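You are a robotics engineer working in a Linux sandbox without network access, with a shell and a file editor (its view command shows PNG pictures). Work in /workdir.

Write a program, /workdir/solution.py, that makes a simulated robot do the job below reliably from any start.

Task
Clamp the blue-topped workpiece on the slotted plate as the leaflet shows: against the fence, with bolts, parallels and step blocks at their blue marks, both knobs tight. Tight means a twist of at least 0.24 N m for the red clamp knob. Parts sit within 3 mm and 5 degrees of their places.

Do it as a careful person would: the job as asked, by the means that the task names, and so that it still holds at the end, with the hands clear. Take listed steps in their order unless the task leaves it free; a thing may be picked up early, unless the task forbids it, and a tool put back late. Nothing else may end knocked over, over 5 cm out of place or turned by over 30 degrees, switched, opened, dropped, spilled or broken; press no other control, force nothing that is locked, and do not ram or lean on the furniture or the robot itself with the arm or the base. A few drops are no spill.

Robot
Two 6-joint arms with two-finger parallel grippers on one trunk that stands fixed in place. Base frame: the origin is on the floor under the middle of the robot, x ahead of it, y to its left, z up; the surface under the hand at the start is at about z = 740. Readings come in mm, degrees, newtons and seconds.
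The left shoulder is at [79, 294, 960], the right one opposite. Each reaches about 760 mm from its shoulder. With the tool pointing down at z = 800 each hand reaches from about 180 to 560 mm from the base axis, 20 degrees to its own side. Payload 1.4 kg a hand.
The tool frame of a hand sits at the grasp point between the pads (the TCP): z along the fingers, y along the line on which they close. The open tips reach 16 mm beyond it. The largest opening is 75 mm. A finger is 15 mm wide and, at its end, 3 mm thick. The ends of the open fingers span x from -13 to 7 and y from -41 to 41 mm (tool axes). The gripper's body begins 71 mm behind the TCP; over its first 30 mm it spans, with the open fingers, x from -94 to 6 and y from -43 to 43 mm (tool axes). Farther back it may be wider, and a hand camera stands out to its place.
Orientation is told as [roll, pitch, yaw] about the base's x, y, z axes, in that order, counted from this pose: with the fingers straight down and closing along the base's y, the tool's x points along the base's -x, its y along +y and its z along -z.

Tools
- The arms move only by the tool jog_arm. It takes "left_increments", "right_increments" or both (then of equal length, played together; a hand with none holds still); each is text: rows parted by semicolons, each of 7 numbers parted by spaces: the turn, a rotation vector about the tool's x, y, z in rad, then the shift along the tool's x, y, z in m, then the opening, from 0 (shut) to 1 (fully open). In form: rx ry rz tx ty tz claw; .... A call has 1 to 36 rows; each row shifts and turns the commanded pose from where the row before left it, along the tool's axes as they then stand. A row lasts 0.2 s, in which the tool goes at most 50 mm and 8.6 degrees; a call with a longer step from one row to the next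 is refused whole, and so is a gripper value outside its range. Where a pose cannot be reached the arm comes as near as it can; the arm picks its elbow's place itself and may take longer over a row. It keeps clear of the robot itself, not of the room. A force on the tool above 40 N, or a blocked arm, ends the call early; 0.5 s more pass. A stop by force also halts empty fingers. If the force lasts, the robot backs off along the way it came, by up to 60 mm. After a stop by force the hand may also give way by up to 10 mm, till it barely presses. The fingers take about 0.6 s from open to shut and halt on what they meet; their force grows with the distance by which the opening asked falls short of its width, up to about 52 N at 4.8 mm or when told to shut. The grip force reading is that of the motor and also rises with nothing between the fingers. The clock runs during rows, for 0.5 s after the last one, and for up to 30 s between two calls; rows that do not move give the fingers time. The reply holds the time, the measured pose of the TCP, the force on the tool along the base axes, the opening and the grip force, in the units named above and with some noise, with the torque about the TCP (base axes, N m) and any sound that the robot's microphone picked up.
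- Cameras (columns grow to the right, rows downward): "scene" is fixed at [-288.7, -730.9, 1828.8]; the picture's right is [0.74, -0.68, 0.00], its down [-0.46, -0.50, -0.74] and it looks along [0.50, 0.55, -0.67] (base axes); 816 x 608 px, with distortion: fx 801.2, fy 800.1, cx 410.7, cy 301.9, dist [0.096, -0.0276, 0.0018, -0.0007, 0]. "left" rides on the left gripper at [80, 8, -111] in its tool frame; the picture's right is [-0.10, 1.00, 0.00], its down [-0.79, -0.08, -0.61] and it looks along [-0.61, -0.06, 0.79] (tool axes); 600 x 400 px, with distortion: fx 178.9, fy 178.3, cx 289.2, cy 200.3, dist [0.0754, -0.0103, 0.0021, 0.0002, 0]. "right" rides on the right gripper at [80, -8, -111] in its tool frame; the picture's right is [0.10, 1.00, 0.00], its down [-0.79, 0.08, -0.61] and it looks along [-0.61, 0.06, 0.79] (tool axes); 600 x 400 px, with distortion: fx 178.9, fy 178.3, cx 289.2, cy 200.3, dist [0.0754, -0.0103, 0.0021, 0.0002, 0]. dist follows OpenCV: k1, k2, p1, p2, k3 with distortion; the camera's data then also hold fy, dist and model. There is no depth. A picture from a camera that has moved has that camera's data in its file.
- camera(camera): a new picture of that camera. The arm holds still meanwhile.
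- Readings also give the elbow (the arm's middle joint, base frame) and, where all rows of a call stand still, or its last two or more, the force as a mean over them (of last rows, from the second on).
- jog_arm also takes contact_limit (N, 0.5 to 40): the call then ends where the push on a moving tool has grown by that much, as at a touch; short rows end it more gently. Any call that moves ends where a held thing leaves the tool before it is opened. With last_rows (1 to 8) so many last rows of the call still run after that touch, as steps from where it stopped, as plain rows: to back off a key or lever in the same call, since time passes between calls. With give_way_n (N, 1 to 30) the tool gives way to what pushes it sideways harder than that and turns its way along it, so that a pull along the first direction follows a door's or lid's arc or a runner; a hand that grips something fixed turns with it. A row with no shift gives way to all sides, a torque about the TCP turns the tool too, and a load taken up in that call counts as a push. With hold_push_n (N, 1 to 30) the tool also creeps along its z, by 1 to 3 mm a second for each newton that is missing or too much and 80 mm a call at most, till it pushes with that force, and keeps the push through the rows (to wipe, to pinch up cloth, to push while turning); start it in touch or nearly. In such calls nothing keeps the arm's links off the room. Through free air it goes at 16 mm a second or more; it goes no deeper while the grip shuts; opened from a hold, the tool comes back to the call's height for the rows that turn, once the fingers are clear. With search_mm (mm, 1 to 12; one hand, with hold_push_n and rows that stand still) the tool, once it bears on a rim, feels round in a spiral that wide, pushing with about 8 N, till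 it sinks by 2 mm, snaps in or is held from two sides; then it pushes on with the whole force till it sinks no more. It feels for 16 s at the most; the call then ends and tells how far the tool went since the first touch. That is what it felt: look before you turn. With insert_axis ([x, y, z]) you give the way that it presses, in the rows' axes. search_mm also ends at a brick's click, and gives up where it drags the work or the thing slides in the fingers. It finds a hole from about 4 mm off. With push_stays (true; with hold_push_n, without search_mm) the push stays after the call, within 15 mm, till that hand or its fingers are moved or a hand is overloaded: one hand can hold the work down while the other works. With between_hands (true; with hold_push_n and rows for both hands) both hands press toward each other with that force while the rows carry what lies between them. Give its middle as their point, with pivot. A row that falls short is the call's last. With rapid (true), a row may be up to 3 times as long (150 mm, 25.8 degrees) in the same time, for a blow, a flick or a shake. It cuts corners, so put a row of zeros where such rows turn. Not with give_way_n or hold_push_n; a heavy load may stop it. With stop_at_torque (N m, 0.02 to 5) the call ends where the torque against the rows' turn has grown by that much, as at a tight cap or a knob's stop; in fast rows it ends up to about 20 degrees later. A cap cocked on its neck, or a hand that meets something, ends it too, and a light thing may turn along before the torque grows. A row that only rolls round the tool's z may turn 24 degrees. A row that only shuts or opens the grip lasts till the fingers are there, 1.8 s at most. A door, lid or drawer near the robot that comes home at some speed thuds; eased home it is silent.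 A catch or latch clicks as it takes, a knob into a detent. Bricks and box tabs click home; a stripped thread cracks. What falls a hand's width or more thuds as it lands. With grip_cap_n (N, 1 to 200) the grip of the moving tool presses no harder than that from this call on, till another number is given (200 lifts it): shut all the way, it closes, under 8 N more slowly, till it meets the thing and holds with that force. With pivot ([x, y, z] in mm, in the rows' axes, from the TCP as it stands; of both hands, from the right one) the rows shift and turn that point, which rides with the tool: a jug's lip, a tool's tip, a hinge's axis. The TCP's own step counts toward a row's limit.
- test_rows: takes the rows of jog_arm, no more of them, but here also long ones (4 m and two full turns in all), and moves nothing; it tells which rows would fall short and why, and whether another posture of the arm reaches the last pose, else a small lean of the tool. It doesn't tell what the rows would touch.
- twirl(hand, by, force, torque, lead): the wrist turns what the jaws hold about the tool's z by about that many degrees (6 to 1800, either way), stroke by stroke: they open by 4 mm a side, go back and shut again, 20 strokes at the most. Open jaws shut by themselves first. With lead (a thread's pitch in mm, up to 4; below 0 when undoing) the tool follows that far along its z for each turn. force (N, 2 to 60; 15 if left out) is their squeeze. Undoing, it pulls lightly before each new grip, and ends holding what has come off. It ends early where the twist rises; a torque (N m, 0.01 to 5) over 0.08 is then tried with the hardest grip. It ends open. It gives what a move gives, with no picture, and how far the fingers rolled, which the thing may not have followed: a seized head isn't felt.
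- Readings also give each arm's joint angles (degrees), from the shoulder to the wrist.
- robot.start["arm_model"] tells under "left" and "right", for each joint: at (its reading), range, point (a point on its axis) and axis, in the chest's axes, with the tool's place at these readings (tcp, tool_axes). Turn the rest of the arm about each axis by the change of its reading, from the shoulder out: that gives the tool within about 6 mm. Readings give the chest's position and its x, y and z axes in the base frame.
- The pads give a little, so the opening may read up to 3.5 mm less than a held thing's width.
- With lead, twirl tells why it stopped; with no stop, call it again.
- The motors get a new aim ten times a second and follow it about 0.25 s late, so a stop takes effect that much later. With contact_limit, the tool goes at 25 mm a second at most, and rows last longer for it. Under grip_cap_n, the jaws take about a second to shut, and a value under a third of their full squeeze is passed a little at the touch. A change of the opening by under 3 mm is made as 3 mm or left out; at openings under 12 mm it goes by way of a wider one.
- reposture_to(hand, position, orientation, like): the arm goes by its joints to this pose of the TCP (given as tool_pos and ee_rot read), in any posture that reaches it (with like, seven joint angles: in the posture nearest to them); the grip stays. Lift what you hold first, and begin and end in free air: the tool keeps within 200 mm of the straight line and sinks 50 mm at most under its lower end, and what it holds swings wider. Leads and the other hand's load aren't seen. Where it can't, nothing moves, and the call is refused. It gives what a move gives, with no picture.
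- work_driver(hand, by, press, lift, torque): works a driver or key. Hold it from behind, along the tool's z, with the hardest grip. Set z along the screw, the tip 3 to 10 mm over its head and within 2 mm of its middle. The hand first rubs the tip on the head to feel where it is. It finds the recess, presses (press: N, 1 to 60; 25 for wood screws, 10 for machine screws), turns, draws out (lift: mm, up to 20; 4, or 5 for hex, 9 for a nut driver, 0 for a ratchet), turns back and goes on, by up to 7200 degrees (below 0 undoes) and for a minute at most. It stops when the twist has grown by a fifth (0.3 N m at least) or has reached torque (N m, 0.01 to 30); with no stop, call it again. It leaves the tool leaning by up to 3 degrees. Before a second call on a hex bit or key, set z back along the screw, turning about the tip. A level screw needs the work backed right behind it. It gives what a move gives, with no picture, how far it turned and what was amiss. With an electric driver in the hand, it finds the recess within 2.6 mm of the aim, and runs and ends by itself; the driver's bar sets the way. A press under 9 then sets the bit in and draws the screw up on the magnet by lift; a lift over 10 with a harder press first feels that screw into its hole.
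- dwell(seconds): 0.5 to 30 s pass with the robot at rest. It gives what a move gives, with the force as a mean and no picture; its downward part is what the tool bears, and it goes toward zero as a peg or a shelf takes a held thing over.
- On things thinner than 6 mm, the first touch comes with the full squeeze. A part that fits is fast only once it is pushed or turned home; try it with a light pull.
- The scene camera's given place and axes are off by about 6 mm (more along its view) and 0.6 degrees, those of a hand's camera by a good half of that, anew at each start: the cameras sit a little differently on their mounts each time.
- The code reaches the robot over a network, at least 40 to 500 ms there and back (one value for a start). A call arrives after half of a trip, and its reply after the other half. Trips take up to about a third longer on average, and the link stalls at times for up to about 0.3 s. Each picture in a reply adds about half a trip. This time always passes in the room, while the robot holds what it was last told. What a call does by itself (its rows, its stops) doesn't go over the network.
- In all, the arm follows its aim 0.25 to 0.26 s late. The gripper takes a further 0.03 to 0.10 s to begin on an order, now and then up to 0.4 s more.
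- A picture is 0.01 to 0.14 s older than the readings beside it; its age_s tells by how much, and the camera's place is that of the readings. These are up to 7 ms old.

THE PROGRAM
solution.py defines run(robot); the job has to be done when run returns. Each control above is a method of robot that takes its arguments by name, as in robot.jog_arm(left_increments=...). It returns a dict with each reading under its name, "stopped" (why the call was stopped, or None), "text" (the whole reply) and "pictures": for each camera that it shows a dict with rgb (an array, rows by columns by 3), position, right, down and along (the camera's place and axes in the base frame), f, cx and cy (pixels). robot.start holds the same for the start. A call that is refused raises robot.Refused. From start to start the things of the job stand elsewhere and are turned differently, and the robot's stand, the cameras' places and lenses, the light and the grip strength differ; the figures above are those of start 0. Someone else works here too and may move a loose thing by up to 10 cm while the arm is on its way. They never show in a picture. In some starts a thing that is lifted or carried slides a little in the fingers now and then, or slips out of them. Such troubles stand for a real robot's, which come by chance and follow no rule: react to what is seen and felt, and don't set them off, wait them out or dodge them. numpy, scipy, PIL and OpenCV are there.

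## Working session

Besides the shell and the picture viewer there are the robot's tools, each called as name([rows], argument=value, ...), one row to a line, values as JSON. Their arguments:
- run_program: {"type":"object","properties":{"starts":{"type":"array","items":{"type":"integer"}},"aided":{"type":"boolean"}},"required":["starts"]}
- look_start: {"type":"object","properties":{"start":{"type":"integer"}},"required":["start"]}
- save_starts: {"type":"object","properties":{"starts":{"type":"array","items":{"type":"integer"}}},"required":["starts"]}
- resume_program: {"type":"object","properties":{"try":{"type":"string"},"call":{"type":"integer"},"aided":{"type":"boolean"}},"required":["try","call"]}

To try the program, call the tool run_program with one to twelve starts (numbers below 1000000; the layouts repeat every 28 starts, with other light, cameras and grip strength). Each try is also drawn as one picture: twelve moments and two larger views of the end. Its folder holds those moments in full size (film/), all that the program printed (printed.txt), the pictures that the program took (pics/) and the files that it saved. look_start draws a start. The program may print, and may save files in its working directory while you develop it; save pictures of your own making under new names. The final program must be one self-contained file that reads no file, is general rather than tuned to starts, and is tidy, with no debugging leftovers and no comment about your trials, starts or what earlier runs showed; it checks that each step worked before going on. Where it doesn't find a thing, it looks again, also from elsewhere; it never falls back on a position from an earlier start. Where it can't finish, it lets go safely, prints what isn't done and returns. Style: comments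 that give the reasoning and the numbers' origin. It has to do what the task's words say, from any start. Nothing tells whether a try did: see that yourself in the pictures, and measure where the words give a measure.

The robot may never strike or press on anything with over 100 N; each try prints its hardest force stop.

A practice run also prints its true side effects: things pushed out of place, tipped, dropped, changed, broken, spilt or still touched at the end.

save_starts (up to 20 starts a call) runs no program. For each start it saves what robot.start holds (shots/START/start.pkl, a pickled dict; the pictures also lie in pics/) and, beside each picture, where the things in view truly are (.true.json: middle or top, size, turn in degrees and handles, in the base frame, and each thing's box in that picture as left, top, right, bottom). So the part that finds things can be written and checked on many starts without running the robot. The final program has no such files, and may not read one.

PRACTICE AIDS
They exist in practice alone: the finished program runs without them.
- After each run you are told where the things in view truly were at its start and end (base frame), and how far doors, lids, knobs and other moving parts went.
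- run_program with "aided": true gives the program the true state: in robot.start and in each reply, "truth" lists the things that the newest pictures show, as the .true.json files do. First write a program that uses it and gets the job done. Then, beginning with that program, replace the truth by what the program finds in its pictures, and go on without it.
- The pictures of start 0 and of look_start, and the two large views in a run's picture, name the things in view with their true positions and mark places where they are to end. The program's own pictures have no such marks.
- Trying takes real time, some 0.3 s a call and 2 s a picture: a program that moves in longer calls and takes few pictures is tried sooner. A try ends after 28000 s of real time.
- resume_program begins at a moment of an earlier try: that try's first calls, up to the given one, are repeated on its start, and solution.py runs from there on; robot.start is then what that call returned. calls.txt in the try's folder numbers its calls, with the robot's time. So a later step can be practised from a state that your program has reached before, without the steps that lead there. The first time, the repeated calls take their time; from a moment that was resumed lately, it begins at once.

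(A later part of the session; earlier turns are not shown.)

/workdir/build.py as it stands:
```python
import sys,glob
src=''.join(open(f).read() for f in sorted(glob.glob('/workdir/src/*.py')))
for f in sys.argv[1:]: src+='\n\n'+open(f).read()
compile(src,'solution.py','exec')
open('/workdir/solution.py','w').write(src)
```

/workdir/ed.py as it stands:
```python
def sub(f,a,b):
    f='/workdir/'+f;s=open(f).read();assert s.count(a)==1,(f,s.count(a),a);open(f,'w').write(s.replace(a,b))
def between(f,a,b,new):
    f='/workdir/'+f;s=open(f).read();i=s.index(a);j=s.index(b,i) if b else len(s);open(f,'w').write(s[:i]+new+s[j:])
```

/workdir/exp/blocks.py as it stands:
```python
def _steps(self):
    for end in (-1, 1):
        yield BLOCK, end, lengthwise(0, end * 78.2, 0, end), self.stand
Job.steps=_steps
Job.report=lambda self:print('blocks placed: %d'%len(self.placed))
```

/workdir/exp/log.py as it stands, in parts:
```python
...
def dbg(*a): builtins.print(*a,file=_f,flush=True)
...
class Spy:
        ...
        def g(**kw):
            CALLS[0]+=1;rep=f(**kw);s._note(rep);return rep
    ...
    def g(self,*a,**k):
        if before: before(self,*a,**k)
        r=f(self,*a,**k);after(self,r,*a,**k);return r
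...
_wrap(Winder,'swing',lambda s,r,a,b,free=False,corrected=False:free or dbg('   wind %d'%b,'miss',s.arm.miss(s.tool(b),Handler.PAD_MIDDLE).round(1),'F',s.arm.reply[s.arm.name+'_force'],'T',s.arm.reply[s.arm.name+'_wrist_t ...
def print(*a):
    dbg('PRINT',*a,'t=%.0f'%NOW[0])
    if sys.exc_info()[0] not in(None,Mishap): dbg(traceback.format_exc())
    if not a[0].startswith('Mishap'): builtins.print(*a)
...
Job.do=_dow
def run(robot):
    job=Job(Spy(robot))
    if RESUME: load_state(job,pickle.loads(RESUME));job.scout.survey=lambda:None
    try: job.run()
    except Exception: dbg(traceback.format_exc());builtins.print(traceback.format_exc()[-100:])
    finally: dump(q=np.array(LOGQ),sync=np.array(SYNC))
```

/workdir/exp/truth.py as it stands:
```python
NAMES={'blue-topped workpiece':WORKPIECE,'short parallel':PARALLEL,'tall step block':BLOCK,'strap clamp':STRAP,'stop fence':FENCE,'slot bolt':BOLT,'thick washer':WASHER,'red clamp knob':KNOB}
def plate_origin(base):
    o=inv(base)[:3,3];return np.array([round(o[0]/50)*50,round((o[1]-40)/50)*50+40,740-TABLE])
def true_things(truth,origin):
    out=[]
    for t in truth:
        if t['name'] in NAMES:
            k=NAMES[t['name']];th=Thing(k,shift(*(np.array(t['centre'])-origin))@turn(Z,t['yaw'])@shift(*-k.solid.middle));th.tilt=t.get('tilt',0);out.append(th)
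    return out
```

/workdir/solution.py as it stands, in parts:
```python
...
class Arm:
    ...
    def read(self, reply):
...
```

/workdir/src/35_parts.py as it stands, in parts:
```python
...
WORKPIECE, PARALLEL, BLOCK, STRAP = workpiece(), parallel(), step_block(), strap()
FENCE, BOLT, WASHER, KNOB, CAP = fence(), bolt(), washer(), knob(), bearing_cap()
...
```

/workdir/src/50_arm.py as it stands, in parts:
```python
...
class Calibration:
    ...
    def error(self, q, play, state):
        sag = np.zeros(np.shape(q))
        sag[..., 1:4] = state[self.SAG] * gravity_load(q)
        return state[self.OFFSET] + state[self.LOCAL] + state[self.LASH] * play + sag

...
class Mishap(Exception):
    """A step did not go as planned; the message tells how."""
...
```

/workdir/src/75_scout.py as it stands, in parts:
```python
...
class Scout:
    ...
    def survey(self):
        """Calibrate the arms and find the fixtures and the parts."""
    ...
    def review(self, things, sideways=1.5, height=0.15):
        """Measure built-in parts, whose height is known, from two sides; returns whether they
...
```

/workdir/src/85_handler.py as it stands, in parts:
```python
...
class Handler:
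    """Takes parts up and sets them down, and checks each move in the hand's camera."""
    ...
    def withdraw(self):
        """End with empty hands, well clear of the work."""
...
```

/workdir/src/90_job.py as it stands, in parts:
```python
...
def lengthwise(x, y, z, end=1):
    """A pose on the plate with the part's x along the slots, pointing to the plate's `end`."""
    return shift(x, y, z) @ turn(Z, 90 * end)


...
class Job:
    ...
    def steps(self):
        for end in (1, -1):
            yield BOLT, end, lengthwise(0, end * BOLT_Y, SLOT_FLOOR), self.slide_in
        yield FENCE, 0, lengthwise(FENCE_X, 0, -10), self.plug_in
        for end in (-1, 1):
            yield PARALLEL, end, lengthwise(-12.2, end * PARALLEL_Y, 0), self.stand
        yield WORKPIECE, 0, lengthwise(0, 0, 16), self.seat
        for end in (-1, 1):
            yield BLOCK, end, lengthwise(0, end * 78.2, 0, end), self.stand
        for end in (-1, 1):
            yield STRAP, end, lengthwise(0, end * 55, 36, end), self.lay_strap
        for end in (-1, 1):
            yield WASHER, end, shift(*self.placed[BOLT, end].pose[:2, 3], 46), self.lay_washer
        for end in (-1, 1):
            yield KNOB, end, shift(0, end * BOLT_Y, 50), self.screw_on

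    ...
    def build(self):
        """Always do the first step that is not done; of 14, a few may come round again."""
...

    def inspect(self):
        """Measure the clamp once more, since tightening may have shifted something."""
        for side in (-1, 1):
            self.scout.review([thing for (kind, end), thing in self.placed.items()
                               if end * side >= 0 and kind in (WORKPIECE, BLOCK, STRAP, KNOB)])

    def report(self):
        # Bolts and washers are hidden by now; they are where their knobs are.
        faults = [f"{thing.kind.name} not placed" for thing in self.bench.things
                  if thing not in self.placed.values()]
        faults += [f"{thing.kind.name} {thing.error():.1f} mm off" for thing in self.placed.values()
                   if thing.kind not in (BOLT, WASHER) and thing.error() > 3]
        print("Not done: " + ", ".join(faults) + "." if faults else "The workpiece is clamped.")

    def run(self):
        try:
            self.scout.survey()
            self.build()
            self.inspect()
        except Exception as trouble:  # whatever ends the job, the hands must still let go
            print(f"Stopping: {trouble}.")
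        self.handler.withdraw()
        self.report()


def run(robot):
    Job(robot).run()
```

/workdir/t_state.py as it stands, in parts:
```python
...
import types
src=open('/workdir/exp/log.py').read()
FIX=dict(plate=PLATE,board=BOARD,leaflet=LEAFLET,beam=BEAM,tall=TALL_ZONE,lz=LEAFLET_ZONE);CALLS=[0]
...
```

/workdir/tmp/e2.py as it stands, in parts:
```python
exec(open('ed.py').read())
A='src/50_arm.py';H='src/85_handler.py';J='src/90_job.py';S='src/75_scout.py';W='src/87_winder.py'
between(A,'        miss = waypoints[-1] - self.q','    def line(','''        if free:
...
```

```bash
cd /workdir; python - <<'EOF'
from ed import *
sub('src/90_job.py','''        yield WORKPIECE, 0, lengthwise(0, 0, 16), self.seat
''','''        # The strap that is tightened first draws the workpiece 0.7 mm its way.
        yield WORKPIECE, 0, lengthwise(0, 0.7, 16), self.seat
''')
EOF
F='^     (load|grip|sight)|^    snap|   wind|!! send|sightings'
awk '/STEP step block 1/{f=1} /STEP strap/{f=0} f' runs/052_start352/dbg.txt | grep -vE "$F" | cut -c1-170 | head -40; echo; awk '/STEP fence/{f=1} /STEP parallel/{f=0} f' runs/052_start345/dbg.txt | grep -vE "$F" | cut -c1-150 | head -60
```

```text
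STEP step block 1
  inspect step block (211.2 272.2 -30.0 yaw 52.5 tilt 0.1) err [0.2 1.2 0.5] yaw -1 cpu 91
 pick step block left cost 8.1 w 27 tilt 52 q [ -4.  74.  45.  18.  58. -29.] hold [ 18.  -9.  33. -96. -96.  47.] to (0.0 78.2 0.0 yaw 90.0 tilt 0.0)
   track step block (211.8 271.5 -30.9 yaw 52.7 tilt 0.1) moved [-0.2 -1.  -0.9  0.   0.   0.3] err [ 0.8  0.5 -0.4] yaw -0
   track step block (211.9 271.0 -30.7 yaw 52.7 tilt 0.1) moved [-0.4 -0.3  0.2  0.   0.  -0. ] err [ 0.9 -0.  -0.2] yaw -0
     settle 2 [ 1.34 -0.72  2.99  0.61 -0.44  0.1 ] ()
     settle 3 [-0.56  0.46 -0.1   0.23  0.43  0.12] ()
   see_load  (196.1 270.2 1.9 yaw 52.5 tilt 4.0) err [1.7 0.1 0.3] yaw -1 T4
   see_load  (-17.0 80.6 60.2 yaw 88.8 tilt 3.3) err [ 2.2  0.1 -0.3] yaw -0 T3
   see_load SLID (-5.0 80.6 1.1 yaw 89.6 tilt 1.8) err [1.5 0.1 0.6] yaw -0 T4
     settle 2 [ 6.3  -3.44  3.59 -1.67 -1.6   0.38] ()
   see_load SLID (-6.2 80.9 0.2 yaw 90.2 tilt 4.3) err [ 1.4  0.3 -0.3] yaw 0 T4
     settle 2 [ 7.52 -3.67  4.11 -1.7  -4.48 -0.25] ()
   see_load  (-6.0 80.8 0.2 yaw 90.2 tilt 4.3) err [ 1.6  0.2 -0.4] yaw 0 T4
     settle 2 [ 7.18 -3.54  4.01 -1.69 -4.44 -0.27] ()
  approach ->0.0 (-6.0 81.0 0.0 yaw 90.2 tilt 4.3) F [-6.9, 2.9, 3.1]
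  feel_load (-7.7 81.1 1.3 yaw 90.2 tilt 4.2) err [-0.2  0.5  0.7] yaw 0 T4
  touch_down off 8.3 (-7.7 81.1 1.3 yaw 90.2 tilt 4.2) aim (0.0 78.2 0.0 yaw 90.0 tilt 0.0)
   see_load SLID (-6.7 81.3 0.2 yaw 90.5 tilt 1.0) err [ 0.7  1.2 -0.3] yaw 1 T2
     settle 2 [ 8.1  -4.65  4.29 -1.26 -1.41  0.19] ()
   see_load  (-6.6 81.3 0.3 yaw 89.8 tilt 1.3) err [ 0.7  1.  -0.2] yaw 1 T2
     settle 2 [ 7.93 -4.01  3.91 -1.23 -1.33  0.23] ()
   see_load  (-6.6 81.0 0.4 yaw 89.7 tilt 1.3) err [ 0.8  1.7 -0.1] yaw 1 T2
     settle 2 [ 8.06 -3.64  3.9  -1.25 -1.3   0.24] ()
  approach ->0.3 (-6.6 80.6 0.3 yaw 89.7 tilt 1.3) F [-7.5, 3.8, 5.1]
  feel_load (-5.7 80.7 0.4 yaw 89.7 tilt 1.2) err [ 1.5  1.3 -0.1] yaw 1 T2
  touch_down off 6.3 (-5.7 80.7 0.4 yaw 89.7 tilt 1.2) aim (0.0 78.2 0.0 yaw 90.0 tilt 0.0)
   see_load  (-5.6 80.4 0.7 yaw 89.7 tilt 1.2) err [1.7 1.  0.2] yaw 1 T2
     settle 2 [ 7.22 -3.03  3.89 -1.3  -1.35  0.35] ()
   see_load  (-5.7 80.2 0.5 yaw 89.7 tilt 1.3) err [ 1.7  0.8 -0. ] yaw 1 T2
     settle 2 [ 7.   -2.92  3.86 -1.28 -1.33  0.34] ()
   see_load  (-5.6 80.2 0.5 yaw 89.7 tilt 1.3) err [ 1.7  0.8 -0. ] yaw 1 T2
     settle 2 [ 6.92 -2.88  3.7  -1.28 -1.31  0.34] ()
  approach ->0.1 (-5.6 80.2 0.1 yaw 89.6 tilt 1.4) F [-8.0, 3.4, 6.6]
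  feel_load (-5.3 80.2 0.4 yaw 89.7 tilt 1.3) err [ 2.   0.7 -0.1] yaw 1 T2
  touch_down off 5.7 (-5.3 80.2 0.4 yaw 89.7 tilt 1.3) aim (0.0 78.2 0.0 yaw 90.0 tilt 0.0)
   see_load  (-5.7 79.5 0.8 yaw 89.6 tilt 1.5) err [0.7 1.1 0.3] yaw 1 T2
     settle 2 [ 7.37 -2.12  4.09 -1.35 -1.62  0.55] ()
   see_load  (-5.8 79.4 0.5 yaw 89.5 tilt 1.5) err [0.6 1.  0. ] yaw 0 T2
     settle 6 [-4.26  0.19 -3.12  0.49 -0.04 -0.36] ()

STEP fence 0
  inspect fence (72.5 -200.6 -25.7 yaw 86.9 tilt 12.5) err [ 0.8  1.4 -0.1] yaw 1 T13 cpu 52
 pick fence right cost 4.8 w 14 tilt 25 q [ 14.  59.  62.  45.  67. -72.] hold [  22.    0.   27.   -0. -142.   -0.] to (32.0 0.0 -10.0 yaw 90.0 tilt 
   track fence (72.4 -199.7 -25.7 yaw 86.6 tilt 12.5) moved [ 0.9  0.1  0.2  0.1  0.  -0.3] err [ 0.7  2.4 -0.2] yaw 1 T13
   track fence (72.1 -199.7 -25.7 yaw 86.8 tilt 12.5) moved [-0.   0.2 -0.   0.   0.   0.3] err [ 0.4  2.3 -0.2] yaw 1 T13
     settle 1 [ 0.92 -0.67  1.53  0.3  -0.14  0.06] ()
     settle 9 [-0.82 -0.26  0.29 -0.2   0.21 -0.16] ()
   see_load SLID (66.4 -201.7 20.6 yaw 87.1 tilt 14.2) err [0.4 2.  0.1] yaw 0 T14
   see_load  (32.0 -2.7 13.3 yaw 89.9 tilt 0.6) err [-0.9  4.5 13.3] yaw -0 T1
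   see_load SLID (34.9 0.2 13.0 yaw 91.5 tilt 1.6) err [ 0.4  5.2 13. ] yaw 1 T2
     settle 4 [-3.03 -4.04 -9.29 -1.16  1.26 -0.45] ()
   see_load SLID (37.0 3.5 13.1 yaw 89.0 tilt 2.1) err [-0.5  5.1 13.1] yaw 0 T1
     settle 3 [-3.3  -3.1  -8.07 -1.19  1.27  0.46] ()
   see_load  (36.9 3.7 12.9 yaw 89.5 tilt 2.2) err [ 0.4  5.2 12.9] yaw 1 T1
     settle 4 [-3.6  -2.84 -8.54 -1.37  1.38  0.48] ()
  approach ->11.2 (36.4 4.2 11.2 yaw 89.5 tilt 2.4) F [-8.1, -3.9, 5.5]
  push short [ -6.2  -5.6 -19.5] (38.2 5.6 11.5 yaw 89.7 tilt 2.5)
  feel_load (38.8 19.8 1.7 yaw 89.7 tilt 2.6) err [ 0.2 19.2  1.7] yaw 1 T1
   see_load  (34.2 8.2 2.3 yaw 90.7 tilt 1.9) err [-0.3 18.9  2.3] yaw 1 T1
     settle 8 [-0.12 -0.48  0.55  0.29  1.12 -0.11] ()
   see_load  (33.5 0.8 2.9 yaw 90.2 tilt 1.6) err [-0.  18.8  1.9] yaw 0 T2
     settle 1 [ 0.93  0.67  1.85  0.24  0.76 -0.08] ()
   see_load  (32.4 -0.0 2.6 yaw 90.1 tilt 1.2) err [-0.  19.   1.6] yaw 0 T2
     settle 0 [ 0.86  0.75  1.73  0.26  0.82 -0.06] ()
  approach ->1.3 (32.8 0.7 1.3 yaw 90.0 tilt 1.0) F [-7.8, -2.9, 0.1]
  push short [-1.  -0.9 -8.9] (33.0 0.9 0.9 yaw 90.1 tilt 0.6)
  feel_load (33.1 1.2 1.1 yaw 90.2 tilt 0.7) err [-0.1 20.1  0.1] yaw 0 T1
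   see_load  (29.6 -1.0 1.7 yaw 90.1 tilt 0.3) err [ 0.7 20.   0.7] yaw 0 T2
     settle 6 [-0.41  0.06 -0.8  -0.43  0.77 -0.85] ()
   see_load  (34.1 1.3 5.3 yaw 90.8 tilt 1.4) err [-0.3 20.1  1.3] yaw 1 T1
     settle 1 [-0.06  0.43  1.02 -0.52  0.41 -0.64] ()
   see_load  (32.8 1.1 2.4 yaw 90.6 tilt 1.0) err [ 0.6 19.9  1.4] yaw 1 T1
     settle 0 [ 0.38  0.6   1.95 -0.43  0.32 -0.64] ()
  approach ->0.8 (32.4 2.1 0.8 yaw 90.7 tilt 0.9) F [-9.9, -5.2, 1.0]
  push short [-0.5 -1.1 -8.8] (32.5 2.1 0.8 yaw 90.3 tilt 0.8)
  feel_load (32.7 1.9 1.1 yaw 90.2 tilt 0.8) err [-0.4 19.7  1.1] yaw 0 T1
   see_load  (32.4 -1.1 1.6 yaw 90.0 tilt 0.4) err [ 0.3 20.   0.6] yaw 1 T2
     settle 7 [ 0.26 -0.4   0.38  0.11  0.1   0.03] ()
   see_load  (32.8 -0.4 2.7 yaw 90.0 tilt 0.4) err [ 0.6 19.6  0.7] yaw 1 T2
     settle 0 [0.54 0.16 1.56 0.24 0.03 0.04] ()
  approach ->-0.4 (32.1 -0.4 -0.4 yaw 90.2 tilt 0.2) F [-1.2, -1.7, 2.0]
  push short [-2.2 -4.1 -7.7] (34.2 3.1 -0.3 yaw 90.1 tilt 1.1)
  feel_load (34.3 3.3 1.0 yaw 90.0 tilt 1.1) err [ 0.1 20.   1. ] yaw 0 T1
   see_load  (31.4 -2.0 2.4 yaw 89.7 tilt 0.2) err [ 0.4 20.1  0.4] yaw 1 T2
     settle 5 [-1.02 -0.28 -2.09 -0.4   0.11  0.54] ()
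   see_load SLID (36.2 1.9 8.4 yaw 89.9 tilt 3.6) err [ 1.2 20.2  2.4] yaw 1 T1
     settle 4 [ 0.67  0.3   1.29 -1.34  1.49  0.29] ()
   see_load SLID (30.7 0.2 3.1 yaw 89.2 tilt 1.7) err [ 0.7 19.7  3.1] yaw 0 T1
     settle 3 [-0.23  0.49  0.78 -1.55  0.05  0.58] ()
  approach ->2.3 (33.0 1.0 2.3 yaw 89.4 tilt 1.8) F [-8.4, -3.9, 1.6]
  push short [ -2.   -0.5 -10.5] (33.2 0.4 2.5 yaw 90.0 tilt 0.9)
  feel_load (33.3 3.2 1.3 yaw 90.2 tilt 1.0) err [ 0.2 22.9  0.3] yaw 0 T2
   see_load  (30.8 -2.3 1.7 yaw 90.0 tilt 0.6) err [-0.1 22.9  0.7] yaw 1 T4
     settle 4 [ 0.29  0.2  -0.23  0.22 -0.34  0.76] ()
   see_load SLID (35.4 0.9 5.2 yaw 90.7 tilt 1.9) err [ 0.8 23.7  0.2] yaw 2 T3
     settle 1 [ 0.05 -0.21  1.4  -0.37  0.77  0.11] ()
   see_load SLID (34.8 1.6 2.7 yaw 91.7 tilt 3.2) err [ 1.9 24.1  1.7] yaw 4 T3
     settle 5 [-0.37 -0.18 -2.33 -0.98  1.36  0.82] ()
  approach ->1.7 (33.4 1.3 1.7 yaw 89.2 tilt 2.0) F [-5.5, -2.0, 2.9]
  push short [-3.6 -2.7 -9.6] (36.4 2.7 1.6 yaw 90.0 tilt 1.4)
```

```bash
cd /workdir; python - <<'EOF'
from ed import *
f='src/90_job.py'
between(f,'    def inspect(self):','def run(robot):','''    def inspect(self):
        """Measure the clamp once more, since tightening may have shifted something. Bolts and
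        washers are hidden by now; they are where their knobs are."""
        for side in (-1, 1):
            parts = [thing for (kind, end), thing in self.placed.items()
                     if end * side >= 0 and kind in (WORKPIECE, BLOCK, STRAP, KNOB)]
            if not self.scout.review(parts):
                raise Mishap("the clamp does not show as it should")
            for thing in parts:
                if thing.error() > 3:
                    raise Mishap(f"a {thing.kind.name} is {thing.error():.1f} mm off its place")

    def run(self):
        faults = []
        try:
            self.scout.survey()
            self.build()
            self.inspect()
        except Exception as trouble:  # whatever ends the job, the hands must still let go
            faults.append(str(trouble))
        self.handler.withdraw()
        faults += [f"{thing.kind.name} not placed" for thing in self.bench.things
                   if thing not in self.placed.values()]
        print(f"Not done: {'; '.join(faults)}." if faults else "The workpiece is clamped.")


''')
sub('exp/log.py',"def print(*a):\n","_w=Handler.withdraw\ndef _ww(self):\n    _w(self)\nHandler.withdraw=_ww\nfor _n_ in ('build','inspect'):\n    def _mk(f):\n        def g(self):\n            try: f(self)\n            except Mishap: raise\n            except Exception: dbg(traceback.format_exc());raise\n        return g\n    setattr(Job,_n_,_mk(getattr(Job,_n_)))\ndef print(*a):\n")
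sub('exp/log.py',"_w=Handler.withdraw\ndef _ww(self):\n    _w(self)\nHandler.withdraw=_ww\n","")
sub('exp/blocks.py',"Job.report=lambda self:print('blocks placed: %d'%len(self.placed))","Job.inspect=lambda self:None")
EOF
cat src/10_geometry.py src/50_arm.py
```

```text
"""Clamp the blue-topped workpiece on the slotted plate, step by step as the leaflet shows.

The arms are soft and their readings some degrees off, so everything is measured against the
plate: each picture of a hand's camera that shows it also refines that arm's calibration. Parts
are found by their colour and measured by laying the edges of a model on the pictures. Each is
seen just before it is gripped, while it is held and after it is let go; a step that goes wrong
raises a Mishap, the hands are emptied safely, and the step is tried again.
"""

import contextlib
import functools

import cv2
import numpy as np
from scipy.spatial import ConvexHull
from scipy.spatial.transform import Rotation

# ---------------------------------------------------------------- rigid motions
# A pose is a 4 x 4 matrix; lengths are in mm and angles in degrees throughout.

X, Y, Z = 0, 1, 2


def shift(x=0.0, y=0.0, z=0.0):
    pose = np.eye(4)
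    pose[:3, 3] = x, y, z
    return pose


def turn(axis, degrees):
    """Rotation about a coordinate axis; an array of angles gives an array of poses."""
    a = np.radians(degrees)
    pose = np.zeros(np.shape(a) + (4, 4)) + np.eye(4)
    i, j = (axis + 1) % 3, (axis + 2) % 3
    pose[..., i, i] = pose[..., j, j] = np.cos(a)
    pose[..., j, i], pose[..., i, j] = np.sin(a), -np.sin(a)
    return pose


def about(point, motion):
    """A motion carried out about a point rather than about the origin."""
    return shift(*point) @ motion @ shift(*-np.asarray(point))


def twist(step):
    """The pose of a shift (first three numbers) and a rotation vector (last three)."""
    pose = shift(*step[:3])
    pose[:3, :3] = cv2.Rodrigues(np.radians(np.array(step[3:], float)))[0]
    return pose


def untwist(pose):
    angles = Rotation.from_matrix(pose[..., :3, :3]).as_rotvec(degrees=True)
    return np.concatenate([pose[..., :3, 3], angles], -1)


def raised(pose, height):
    """The pose moved up; an array of heights gives an array of poses."""
    return pose + np.multiply.outer(height, shift(z=1) - np.eye(4))


def heading_of(pose):
    return np.degrees(np.arctan2(pose[Y, X], pose[X, X]))


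inv = np.linalg.inv
norm = np.linalg.norm


def apply(pose, points):
    return points @ np.swapaxes(pose[..., :3, :3], -1, -2) + pose[..., None, :3, 3]


def unit(vectors):
    return vectors / (norm(vectors, axis=-1, keepdims=True) + 1e-12)


def grid(*axes):
    """All combinations of the given values, one to a row."""
    return np.stack(np.meshgrid(*axes, indexing="ij"), -1).reshape(-1, len(axes)).astype(float)


# ---------------------------------------------------------------- arm kinematics
# Link lengths and joint ranges are those of robot.start["arm_model"]. `side` is +1 for the
# left arm and -1 for its mirror image, the right one. The third of the seven joints in the
# readings is a dummy and is left out.

SHOULDER = np.array([60.0, 300.0, 960.0])
UPPER_ARM, FOREARM, ELBOW_OFFSET, SHOULDER_OFFSET = 264.0, 245.0, 60.0, 20.0
WRIST, HAND, TCP_OFFSET = 73.9, 166.4, 44.0
# The elbow's range goes down to 15 degrees, but from about 32 on the hand follows no farther.
JOINT_MIN = np.array([-148.0, -88.0, 29.0, -88.0, 2.0, -118.0])
JOINT_MAX = np.array([173.0, 118.0, 175.0, 88.0, 178.0, 118.0])
FINGERS_DOWN = turn(Y, 180)


def forward(q, side):
    """The tool's pose in the base frame for the joint angles q[..., 6]."""
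    return (shift(*SHOULDER * [1, side, 1]) @ turn(Z, -side * q[..., 0]) @ shift(SHOULDER_OFFSET)
            @ turn(Y, q[..., 1]) @ shift(z=UPPER_ARM)
            @ turn(Y, q[..., 2]) @ shift(-ELBOW_OFFSET, 0, FOREARM)
            @ turn(Y, q[..., 3]) @ shift(z=WRIST)
            @ turn(X, -side * (q[..., 4] - 90)) @ turn(Z, -side * q[..., 5])
            @ shift(TCP_OFFSET, 0, HAND))


def backward(pose, side):
    """Joint angles (elbow up) for tool poses; NaN where the arm is too short."""
    wrist = (pose @ [-TCP_OFFSET, 0, -HAND, 1])[..., :3] - SHOULDER * [1, side, 1]
    azimuth = np.degrees(np.arctan2(wrist[..., 1], wrist[..., 0]))
    m = turn(Z, -azimuth) @ pose
    pitch = np.arctan2(m[..., 0, 2], m[..., 2, 2]) % (2 * np.pi)
    out = np.hypot(wrist[..., 0], wrist[..., 1]) - SHOULDER_OFFSET - WRIST * np.sin(pitch)
    up = wrist[..., 2] - WRIST * np.cos(pitch)
    lower = np.hypot(FOREARM, ELBOW_OFFSET)
    cos = (out ** 2 + up ** 2 - UPPER_ARM ** 2 - lower ** 2) / (2 * UPPER_ARM * lower)
    bend = np.arccos(np.where(abs(cos) <= 1, cos, np.nan))
    lift = np.arctan2(out, up) - np.arctan2(lower * np.sin(bend), UPPER_ARM + lower * cos)
    elbow = bend + np.arctan2(ELBOW_OFFSET, FOREARM)
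    rest = np.degrees([lift, elbow, pitch - lift - elbow,
                       np.pi / 2 + side * np.arcsin(m[..., 1, 2].clip(-1, 1)),
                       -side * np.arctan2(m[..., 1, 0], m[..., 1, 1])])
    return np.stack([-side * azimuth, *rest], -1)


def joint_room(q):
    """Degrees to the nearest joint limit; negative where the pose is out of reach."""
    return np.nan_to_num(np.minimum(q - JOINT_MIN, JOINT_MAX - q).min(-1), nan=-99.0)


def jacobian(function, x, step=1e-3):
    """Derivative of a pose by the numbers x, as twists in the pose's own axes."""
    home = inv(function(x))
    return untwist(np.array([home @ function(x + e) for e in np.eye(len(x)) * step])).T / step


# ---------------------------------------------------------------- where a hand truly is

def gravity_load(q):
    """Rough torques (N m) that the arm's weight puts on shoulder, elbow and wrist."""
    upper, lower, hand = np.moveaxis(np.radians(np.cumsum(q[..., 1:4], -1)), -1, 0)
    wrist = 1.8 * np.sin(hand)
    elbow = wrist + 5.4 * np.sin(lower - 0.24)
    return np.stack([elbow + 9.3 * np.sin(upper), elbow, wrist], -1)


def friction(q):
    """By how many degrees each joint trails its command; most of all the loaded shoulder."""
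    return np.array([0.2, 0.35 + 0.045 * abs(gravity_load(q)[0]), 0.4, 0.28, 0.43, 0.37])


class Calibration:
    """Kalman filter for the difference between an arm's readings and its true pose.

    Every picture that shows the plate or the fingers refines it. What the model leaves
    unexplained goes into a local term, which fades as the joints move on.
    """

    BASE, OFFSET, CAMERA = slice(0, 6), slice(6, 12), slice(12, 18)
    SAG, LASH, LOCAL = slice(18, 21), slice(21, 27), slice(27, 33)
    LOCAL_SPREAD = np.array([0.07, 0.07, 0.07, 0.12, 0.12, 0.12])
    FLOOR = np.diag([0.1, 0.1, 0.1, 0.03, 0.03, 0.03]) ** 2  # no picture is trusted beyond this
    ROUGH_PLATE = shift(430, 0, 740 - TABLE)

    def __init__(self, side):
        self.side = side
        self.state = np.zeros(33)
        self.state[self.SAG] = 0.05, 0.02, 0.25
        self.state[self.LASH] = -0.12, 0, 0, 0, -0.05, 0
        self.covariance = np.diag(np.r_[
            200, 200, 10, 0.3, 0.3, 3,
            0.3, 1.5, 1.5, 3, 3, 3,
            2, 2, 4.5, 0.3, 0.3, 0.3,
            0.03, 0.05, 0.15,
            0.08, 0.02, 0.02, 0.03, 0.05, 0.05,
            self.LOCAL_SPREAD] ** 2)

    def base(self, state=None):
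        return twist((self.state if state is None else state)[self.BASE]) @ inv(self.ROUGH_PLATE)

    def mount(self, state=None):
        state = self.state if state is None else state
        return CAMERA_MOUNT[self.side] @ twist(state[self.CAMERA])

    def error(self, q, play, state):
        sag = np.zeros(np.shape(q))
        sag[..., 1:4] = state[self.SAG] * gravity_load(q)
        return state[self.OFFSET] + state[self.LOCAL] + state[self.LASH] * play + sag

    def tool(self, q, play=0, state=None):
        state = self.state if state is None else state
        return self.base(state) @ forward(q + self.error(q, play, state), self.side)

    def joints(self, tool, play=0):
        """The readings at which the tool truly is at the given pose or poses."""
        true = backward(inv(self.base()) @ tool, self.side)
        return true - self.error(true - self.error(true, play, self.state), play, self.state)

    def fade(self, travel):
        keep = np.ones(len(self.state))
        keep[self.LOCAL] = np.exp(-travel / 80)
        self.state *= keep
        self.covariance *= np.outer(keep, keep)
        fresh = (1 - keep[self.LOCAL] ** 2) * self.LOCAL_SPREAD ** 2
        self.covariance[self.LOCAL, self.LOCAL] += np.diag(fresh)

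    def doubt(self, predict):
        """One-sigma twists of a predicted pose, as the columns of a matrix."""
        slope = jacobian(predict, self.state)
        return np.linalg.cholesky(slope @ self.covariance @ slope.T + self.FLOOR)

    def absorb(self, predict, pose, information):
        """Take in a measured pose; `predict` gives that pose for any state."""
        noise = inv(information + 1e-4 * np.eye(6)) + self.FLOOR
        state = self.state
        for _ in range(3):
            slope = jacobian(predict, state)
            gain = self.covariance @ slope.T @ inv(slope @ self.covariance @ slope.T + noise)
            miss = untwist(inv(predict(state)) @ pose) + slope @ (state - self.state)
            state = self.state + gain @ miss
        self.state = state
        self.covariance = self.covariance - gain @ slope @ self.covariance
        self.covariance = (self.covariance + self.covariance.T) / 2


# ---------------------------------------------------------------- driving an arm

class Mishap(Exception):
    """A step did not go as planned; the message tells how."""


class Arm:
    """Drives one arm in joint space, making up for the friction in its joints.

    A joint stays put until its command leads by its `friction`, and then moves in jerks of a
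    few tenths of a degree. So moves add that lead, and `settle` trims what is left.
    """

    FROM_REST = np.array([0.9, 1.1, 0.9, 0.8, 0.75, 0.7])  # the share of it that a trim needs
    JERK = 0.1
    MOST_BIAS = np.array([1, 2, 2, 3, 3, 1.5])  # a step block held far out bends a joint so far
    # The elbow is no use for trimming: near full reach it turns far for little effect.
    SUBSETS = grid([0, 1], [0, 1], [0], [0, 1], [0, 1], [0, 1])[1:].astype(bool)
    SHOULDER_LIFT = 1  # the joint that moves a hand most nearly up and down

    def __init__(self, robot, name):
        self.robot, self.name = robot, name
        self.side = 1 if name == "left" else -1
        self.model = Calibration(self.side)
        self.q, self.play = None, np.zeros(6)
        self.read(robot.start)
        self.command = self.q.copy()
        self.lead = np.zeros(6)  # from -1 to 1: which way each joint's friction is taken up
        self.bias = np.zeros(6)  # what the command needs besides, mostly for weight
        self.claw = min(self.opening / MAX_OPENING, 1.0)
        self.load, self.hold = None, None  # the thing in the fingers and its pose there
        self.width = 0.0  # its width; the pads give, so the opening reads less
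        self.brown = np.zeros(3)  # the table's colour in this hand's camera
        self.failures = []  # the joint angles at which something has gone wrong
        self.gaps = np.zeros((0, 10))  # equations for the gap between readings and camera places

    def read(self, reply):
        self.reply = reply
        self.opening = reply[self.name + "_grip_width"]
        # The joint angles are rounded to 0.1 degrees; the tool's pose tells them more finely.
        q = np.delete(reply[self.name + "_joint angles"], 2)
        pose = shift(*reply[self.name + "_tool_pos"])
        pose[:3, :3] = Rotation.from_euler("xyz", reply[self.name + "_ee_rot"], True).as_matrix()
        self.note(q, pose @ FINGERS_DOWN, 30)

    def note(self, q, pose, trust):
        """Take new joint angles, drawn towards a pose of the tool; the more, the less `trust`."""
        weight = np.array([10, 10, 10, 18, 18, 18])
        slope = jacobian(lambda x: forward(x, self.side), q) * weight[:, None]
        miss = untwist(inv(forward(q, self.side)) @ pose) * weight
        q = q + np.linalg.solve(slope.T @ slope + trust ** 2 * np.eye(6), slope.T @ miss)
        if self.q is not None:
            self.model.fade(abs(q - self.q).sum())
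            self.play = (self.play + (q - self.q) / 0.15).clip(-1, 1)
        self.q = q

    def fail(self, message):
        """A mishap that the present posture may be to blame for."""
        self.failures.append(self.q)
        return Mishap(message)

    def distrust(self, q):
        """A cost for postures like those that have failed before."""
        return sum(2.5 * np.exp(-(abs(np.nan_to_num(q) - bad).max(-1) / 15) ** 2) for bad in self.failures)

    @property
    def tool(self):
        return self.model.tool(self.q, self.play)

    @property
    def shoulder(self):
        return apply(self.model.base(), SHOULDER[None] * [1, self.side, 1])[0]

    def joints(self, tool):
        return self.model.joints(tool, self.play)

    def steps(self, path):
        poses = forward(np.array(path), self.side)
        return untwist(inv(poses[:-1]) @ poses[1:])

    def send(self, commands):
        """Play rows of joint commands."""
        path = [self.command]
        for command, step in zip(commands, self.steps([self.command, *commands])):
            # A row may go 50 mm and 8.6 degrees.
            parts = int(max(norm(step[:3]) / 46, norm(step[3:]) / 8)) + 1
            path += list(np.linspace(path[-1], command, parts + 1)[1:])
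        for first in range(1, len(path), 36):
            chunk = path[first:first + 36]
            steps = self.steps([self.command, *chunk])
            rows = [[*np.radians(step[3:]), *step[:3] / 1000, self.claw] for step in steps]
            text = "; ".join(" ".join(f"{number:.8f}" for number in row) for row in rows)
            try:
                self.read(self.robot.jog_arm(**{self.name + "_increments": text}))
            except self.robot.Refused as refusal:
                raise Mishap(f"a move of the {self.name} arm was refused") from refusal
            self.command = np.array(chunk[-1])
            if self.reply["stopped"] or "out of reach" in self.reply["text"]:
                raise self.halt(f"the {self.name} arm was stopped ({self.reply['stopped'] or 'out of reach'})")

    def synchronise(self):
        """Tell the robot its commanded pose outright; as a sum of rows it creeps by millimetres."""
        pose = forward(self.command, self.side)
        angles = Rotation.from_matrix((pose @ FINGERS_DOWN)[:3, :3]).as_euler("xyz", True)
        with contextlib.suppress(self.robot.Refused):
            self.read(self.robot.reposture_to(
                hand=self.name, position=pose[:3, 3].tolist(), orientation=angles.tolist(),
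                like=np.insert(self.command, 2, 0).tolist()))

    def halt(self, message):
        """After a move that ended early, start afresh from where the arm is."""
        self.command, self.lead, self.bias = self.q.copy(), np.zeros(6), np.zeros(6)
        self.synchronise()
        return self.fail(message)

    def rows(self, waypoints, step):
        """Joint commands through the waypoints, at most `step` mm or step / 5 degrees a row."""
        path = [self.q]
        for goal in waypoints:
            start = path[-1]
            moves = self.steps(np.linspace(start, goal, 9))
            size = max(norm(moves[:, :3], axis=1).max(), 5 * norm(moves[:, 3:], axis=1).max())
            path += list(np.linspace(start, goal, int(8 * size / step) + 2)[1:])
        commands = []
        for before, after in zip(path, path[1:]):
            self.lead = (self.lead + (after - before) / 0.15).clip(-1, 1)
            commands.append(after + self.bias + self.lead * friction(after))
        return commands

    def follow(self, waypoints, step=30, free=True):
        """Go through joint waypoints. Moves in free air also teach the bias."""
        commands = self.rows(waypoints, step)
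        self.send(commands + commands[-1:])
        if free:
            if norm(self.steps([self.q, waypoints[-1]]) * [1, 1, 1, 5, 5, 5]) > 40:
                raise self.halt(f"the {self.name} arm fell short of its aim")
            self.bias = (self.bias + 0.7 * (waypoints[-1] - self.q)).clip(-self.MOST_BIAS, self.MOST_BIAS)

    def line(self, goal, step=12, free=True):
        """Go straight to a tool pose."""
        start = self.tool
        move = untwist(inv(start) @ goal)
        shares = np.linspace(0, 1, int(norm(move * [1, 1, 1, 3, 3, 3]) / 12) + 2)[1:]
        path = self.joints(np.array([start @ twist(move * share) for share in shares]))
        if joint_room(path).min() < 0:
            raise Mishap(f"a pose is out of the {self.name} arm's reach")
        self.follow(path, step, free)

    def miss(self, goal, point):
        """Shift of a point of the tool, and turn, that would bring the tool to `goal`."""
        now = self.tool
        turned = untwist(goal @ inv(now))[3:]
        return np.r_[apply(goal, point[None])[0] - apply(now, point[None])[0], turned]

    def slope(self, point, q):
        """Shift of a point of the tool, and turn, for a degree of each joint; in the columns."""
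        axes = np.kron(np.eye(2), self.model.tool(q)[:3, :3])
        return axes @ jacobian(lambda x: self.model.tool(x) @ shift(*point), q)

    def settle(self, goal, slack, point, on_arc=False):
        """Trim the joints until a point of the tool is within `slack` (a twist) of the goal.

        Each joint that is moved adds a jerk's worth of scatter, so the fewest and gentlest
        joints that can take up the error are used, and the slack grows from trim to trim. With
        `on_arc`, the sideways error is counted from the arc that `sink` will follow. Returns
        whether the tool was there already.
        """
        slope, across = self.slope(point, self.q), np.eye(6)
        if on_arc:
            across[:, Z] = -slope[:, self.SHOULDER_LIFT] / slope[Z, self.SHOULDER_LIFT]
        across /= np.array(slack)[:, None]
        slope = across @ slope
        for trims in range(10):
            miss = across @ self.miss(goal, point)
            options = []
            for used in self.SUBSETS:
                change = np.zeros(6)
                few = slope[:, used]
                change[used] = np.linalg.solve(few.T @ few + np.eye(used.sum()), few.T @ miss)
                scatter = (few ** 2).sum() * self.JERK ** 2
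                options.append((((miss - slope @ change) ** 2).sum() + scatter, change))
            left, change = min(options, key=lambda option: option[0])
            if abs(miss).max() < 1 + 0.07 * trims or left > 0.85 * miss @ miss:
                return trims == 0
            change = change.clip(-2, 2).round(3)
            lead = np.where(change == 0, self.lead, np.sign(change))
            aim = self.command + 0.85 * change + (lead - self.lead) * self.FROM_REST * friction(self.q)
            self.lead = lead
            self.send([aim, aim])
            if (abs(aim - self.q - self.bias) > friction(self.q) + 1.5).any():
                self.relax()  # something holds the hand back; trims would only wind the arm up
                break
        return False

    def relax(self):
        """Stop pressing, so that the hand does not spring when it comes free."""
        self.lead = np.zeros(6)
        self.send([self.q + self.bias])

    def up_the_arc(self, tool, point, height):
        """The pose from which `sink` lowers a point of the tool by `height`, to the pose `tool`."""
        q = self.joints(tool)
        q[self.SHOULDER_LIFT] += height / self.slope(point, q)[Z, self.SHOULDER_LIFT]
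        return self.model.tool(q, self.play)

    def sink(self, point, distance, spare):
        """Lower a point of the tool by `distance` at least, aiming `spare` further; or raise it.

        Only one joint turns. The way is a little aslant, but the other joints, eased of their
        lead, stay stuck, so no jerk leads off it. If it ends short, some more lead tells a touch
        from a stuck joint.
        """
        def height():
            return self.tool[Z] @ np.r_[point, 1]

        joint, way, level = self.SHOULDER_LIFT, np.sign(distance + spare), height() - distance
        per_mm = -1 / self.slope(point, self.q)[Z, joint]
        aim = self.command - self.lead * self.FROM_REST * friction(self.q)
        aim[joint] = (self.q + self.bias + way * friction(self.q))[joint] + per_mm * (distance + spare)
        self.lead = way * np.eye(6)[joint]
        self.send([*np.linspace(self.command, aim, int(abs(distance + spare) / 2) + 3)[1:], aim])
        for _ in range(2):
            if way * (height() - level) > 0:
                self.send([self.command + 0.3 * self.lead] * 2)

    def grip(self, opening):
        """Set the fingers' opening and give them time to get there."""
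        self.claw = float(np.clip(opening / MAX_OPENING, 0, 1))
        self.send([self.command] * 2)

    def picture(self):
        """A new picture. It comes without readings, but its camera's place tells whether the arm
        has crept on since the last."""
        picture = self.robot.camera(camera=self.name)["pictures"][self.name]
        pose = shift(*picture["position"])
        axes = np.c_[picture["right"], picture["down"], picture["along"]]
        pose[:3, :3] = Rotation.from_matrix(axes).as_matrix()
        tool = forward(self.q, self.side)
        gap = untwist(inv(tool) @ pose @ inv(CAMERA_MOUNT[self.side]))
        # Up to 4 mm of the gap are steady, partly in the tool's axes and partly in the base's.
        terms = np.c_[np.eye(6), np.r_[tool[:3, :3].T, np.zeros((3, 3))]]
        self.gaps = np.r_[self.gaps, np.c_[terms, gap]]
        steady = terms @ np.linalg.lstsq(self.gaps[:, :-1], self.gaps[:, -1], rcond=None)[0]
        self.note(self.q, tool @ twist(gap - steady), 2)
        return picture
```

```bash
cd /workdir; python build.py exp/truth.py exp/log.py && python -c "import ast;ast.parse(open('solution.py').read())"
```

```text
(no output)
```

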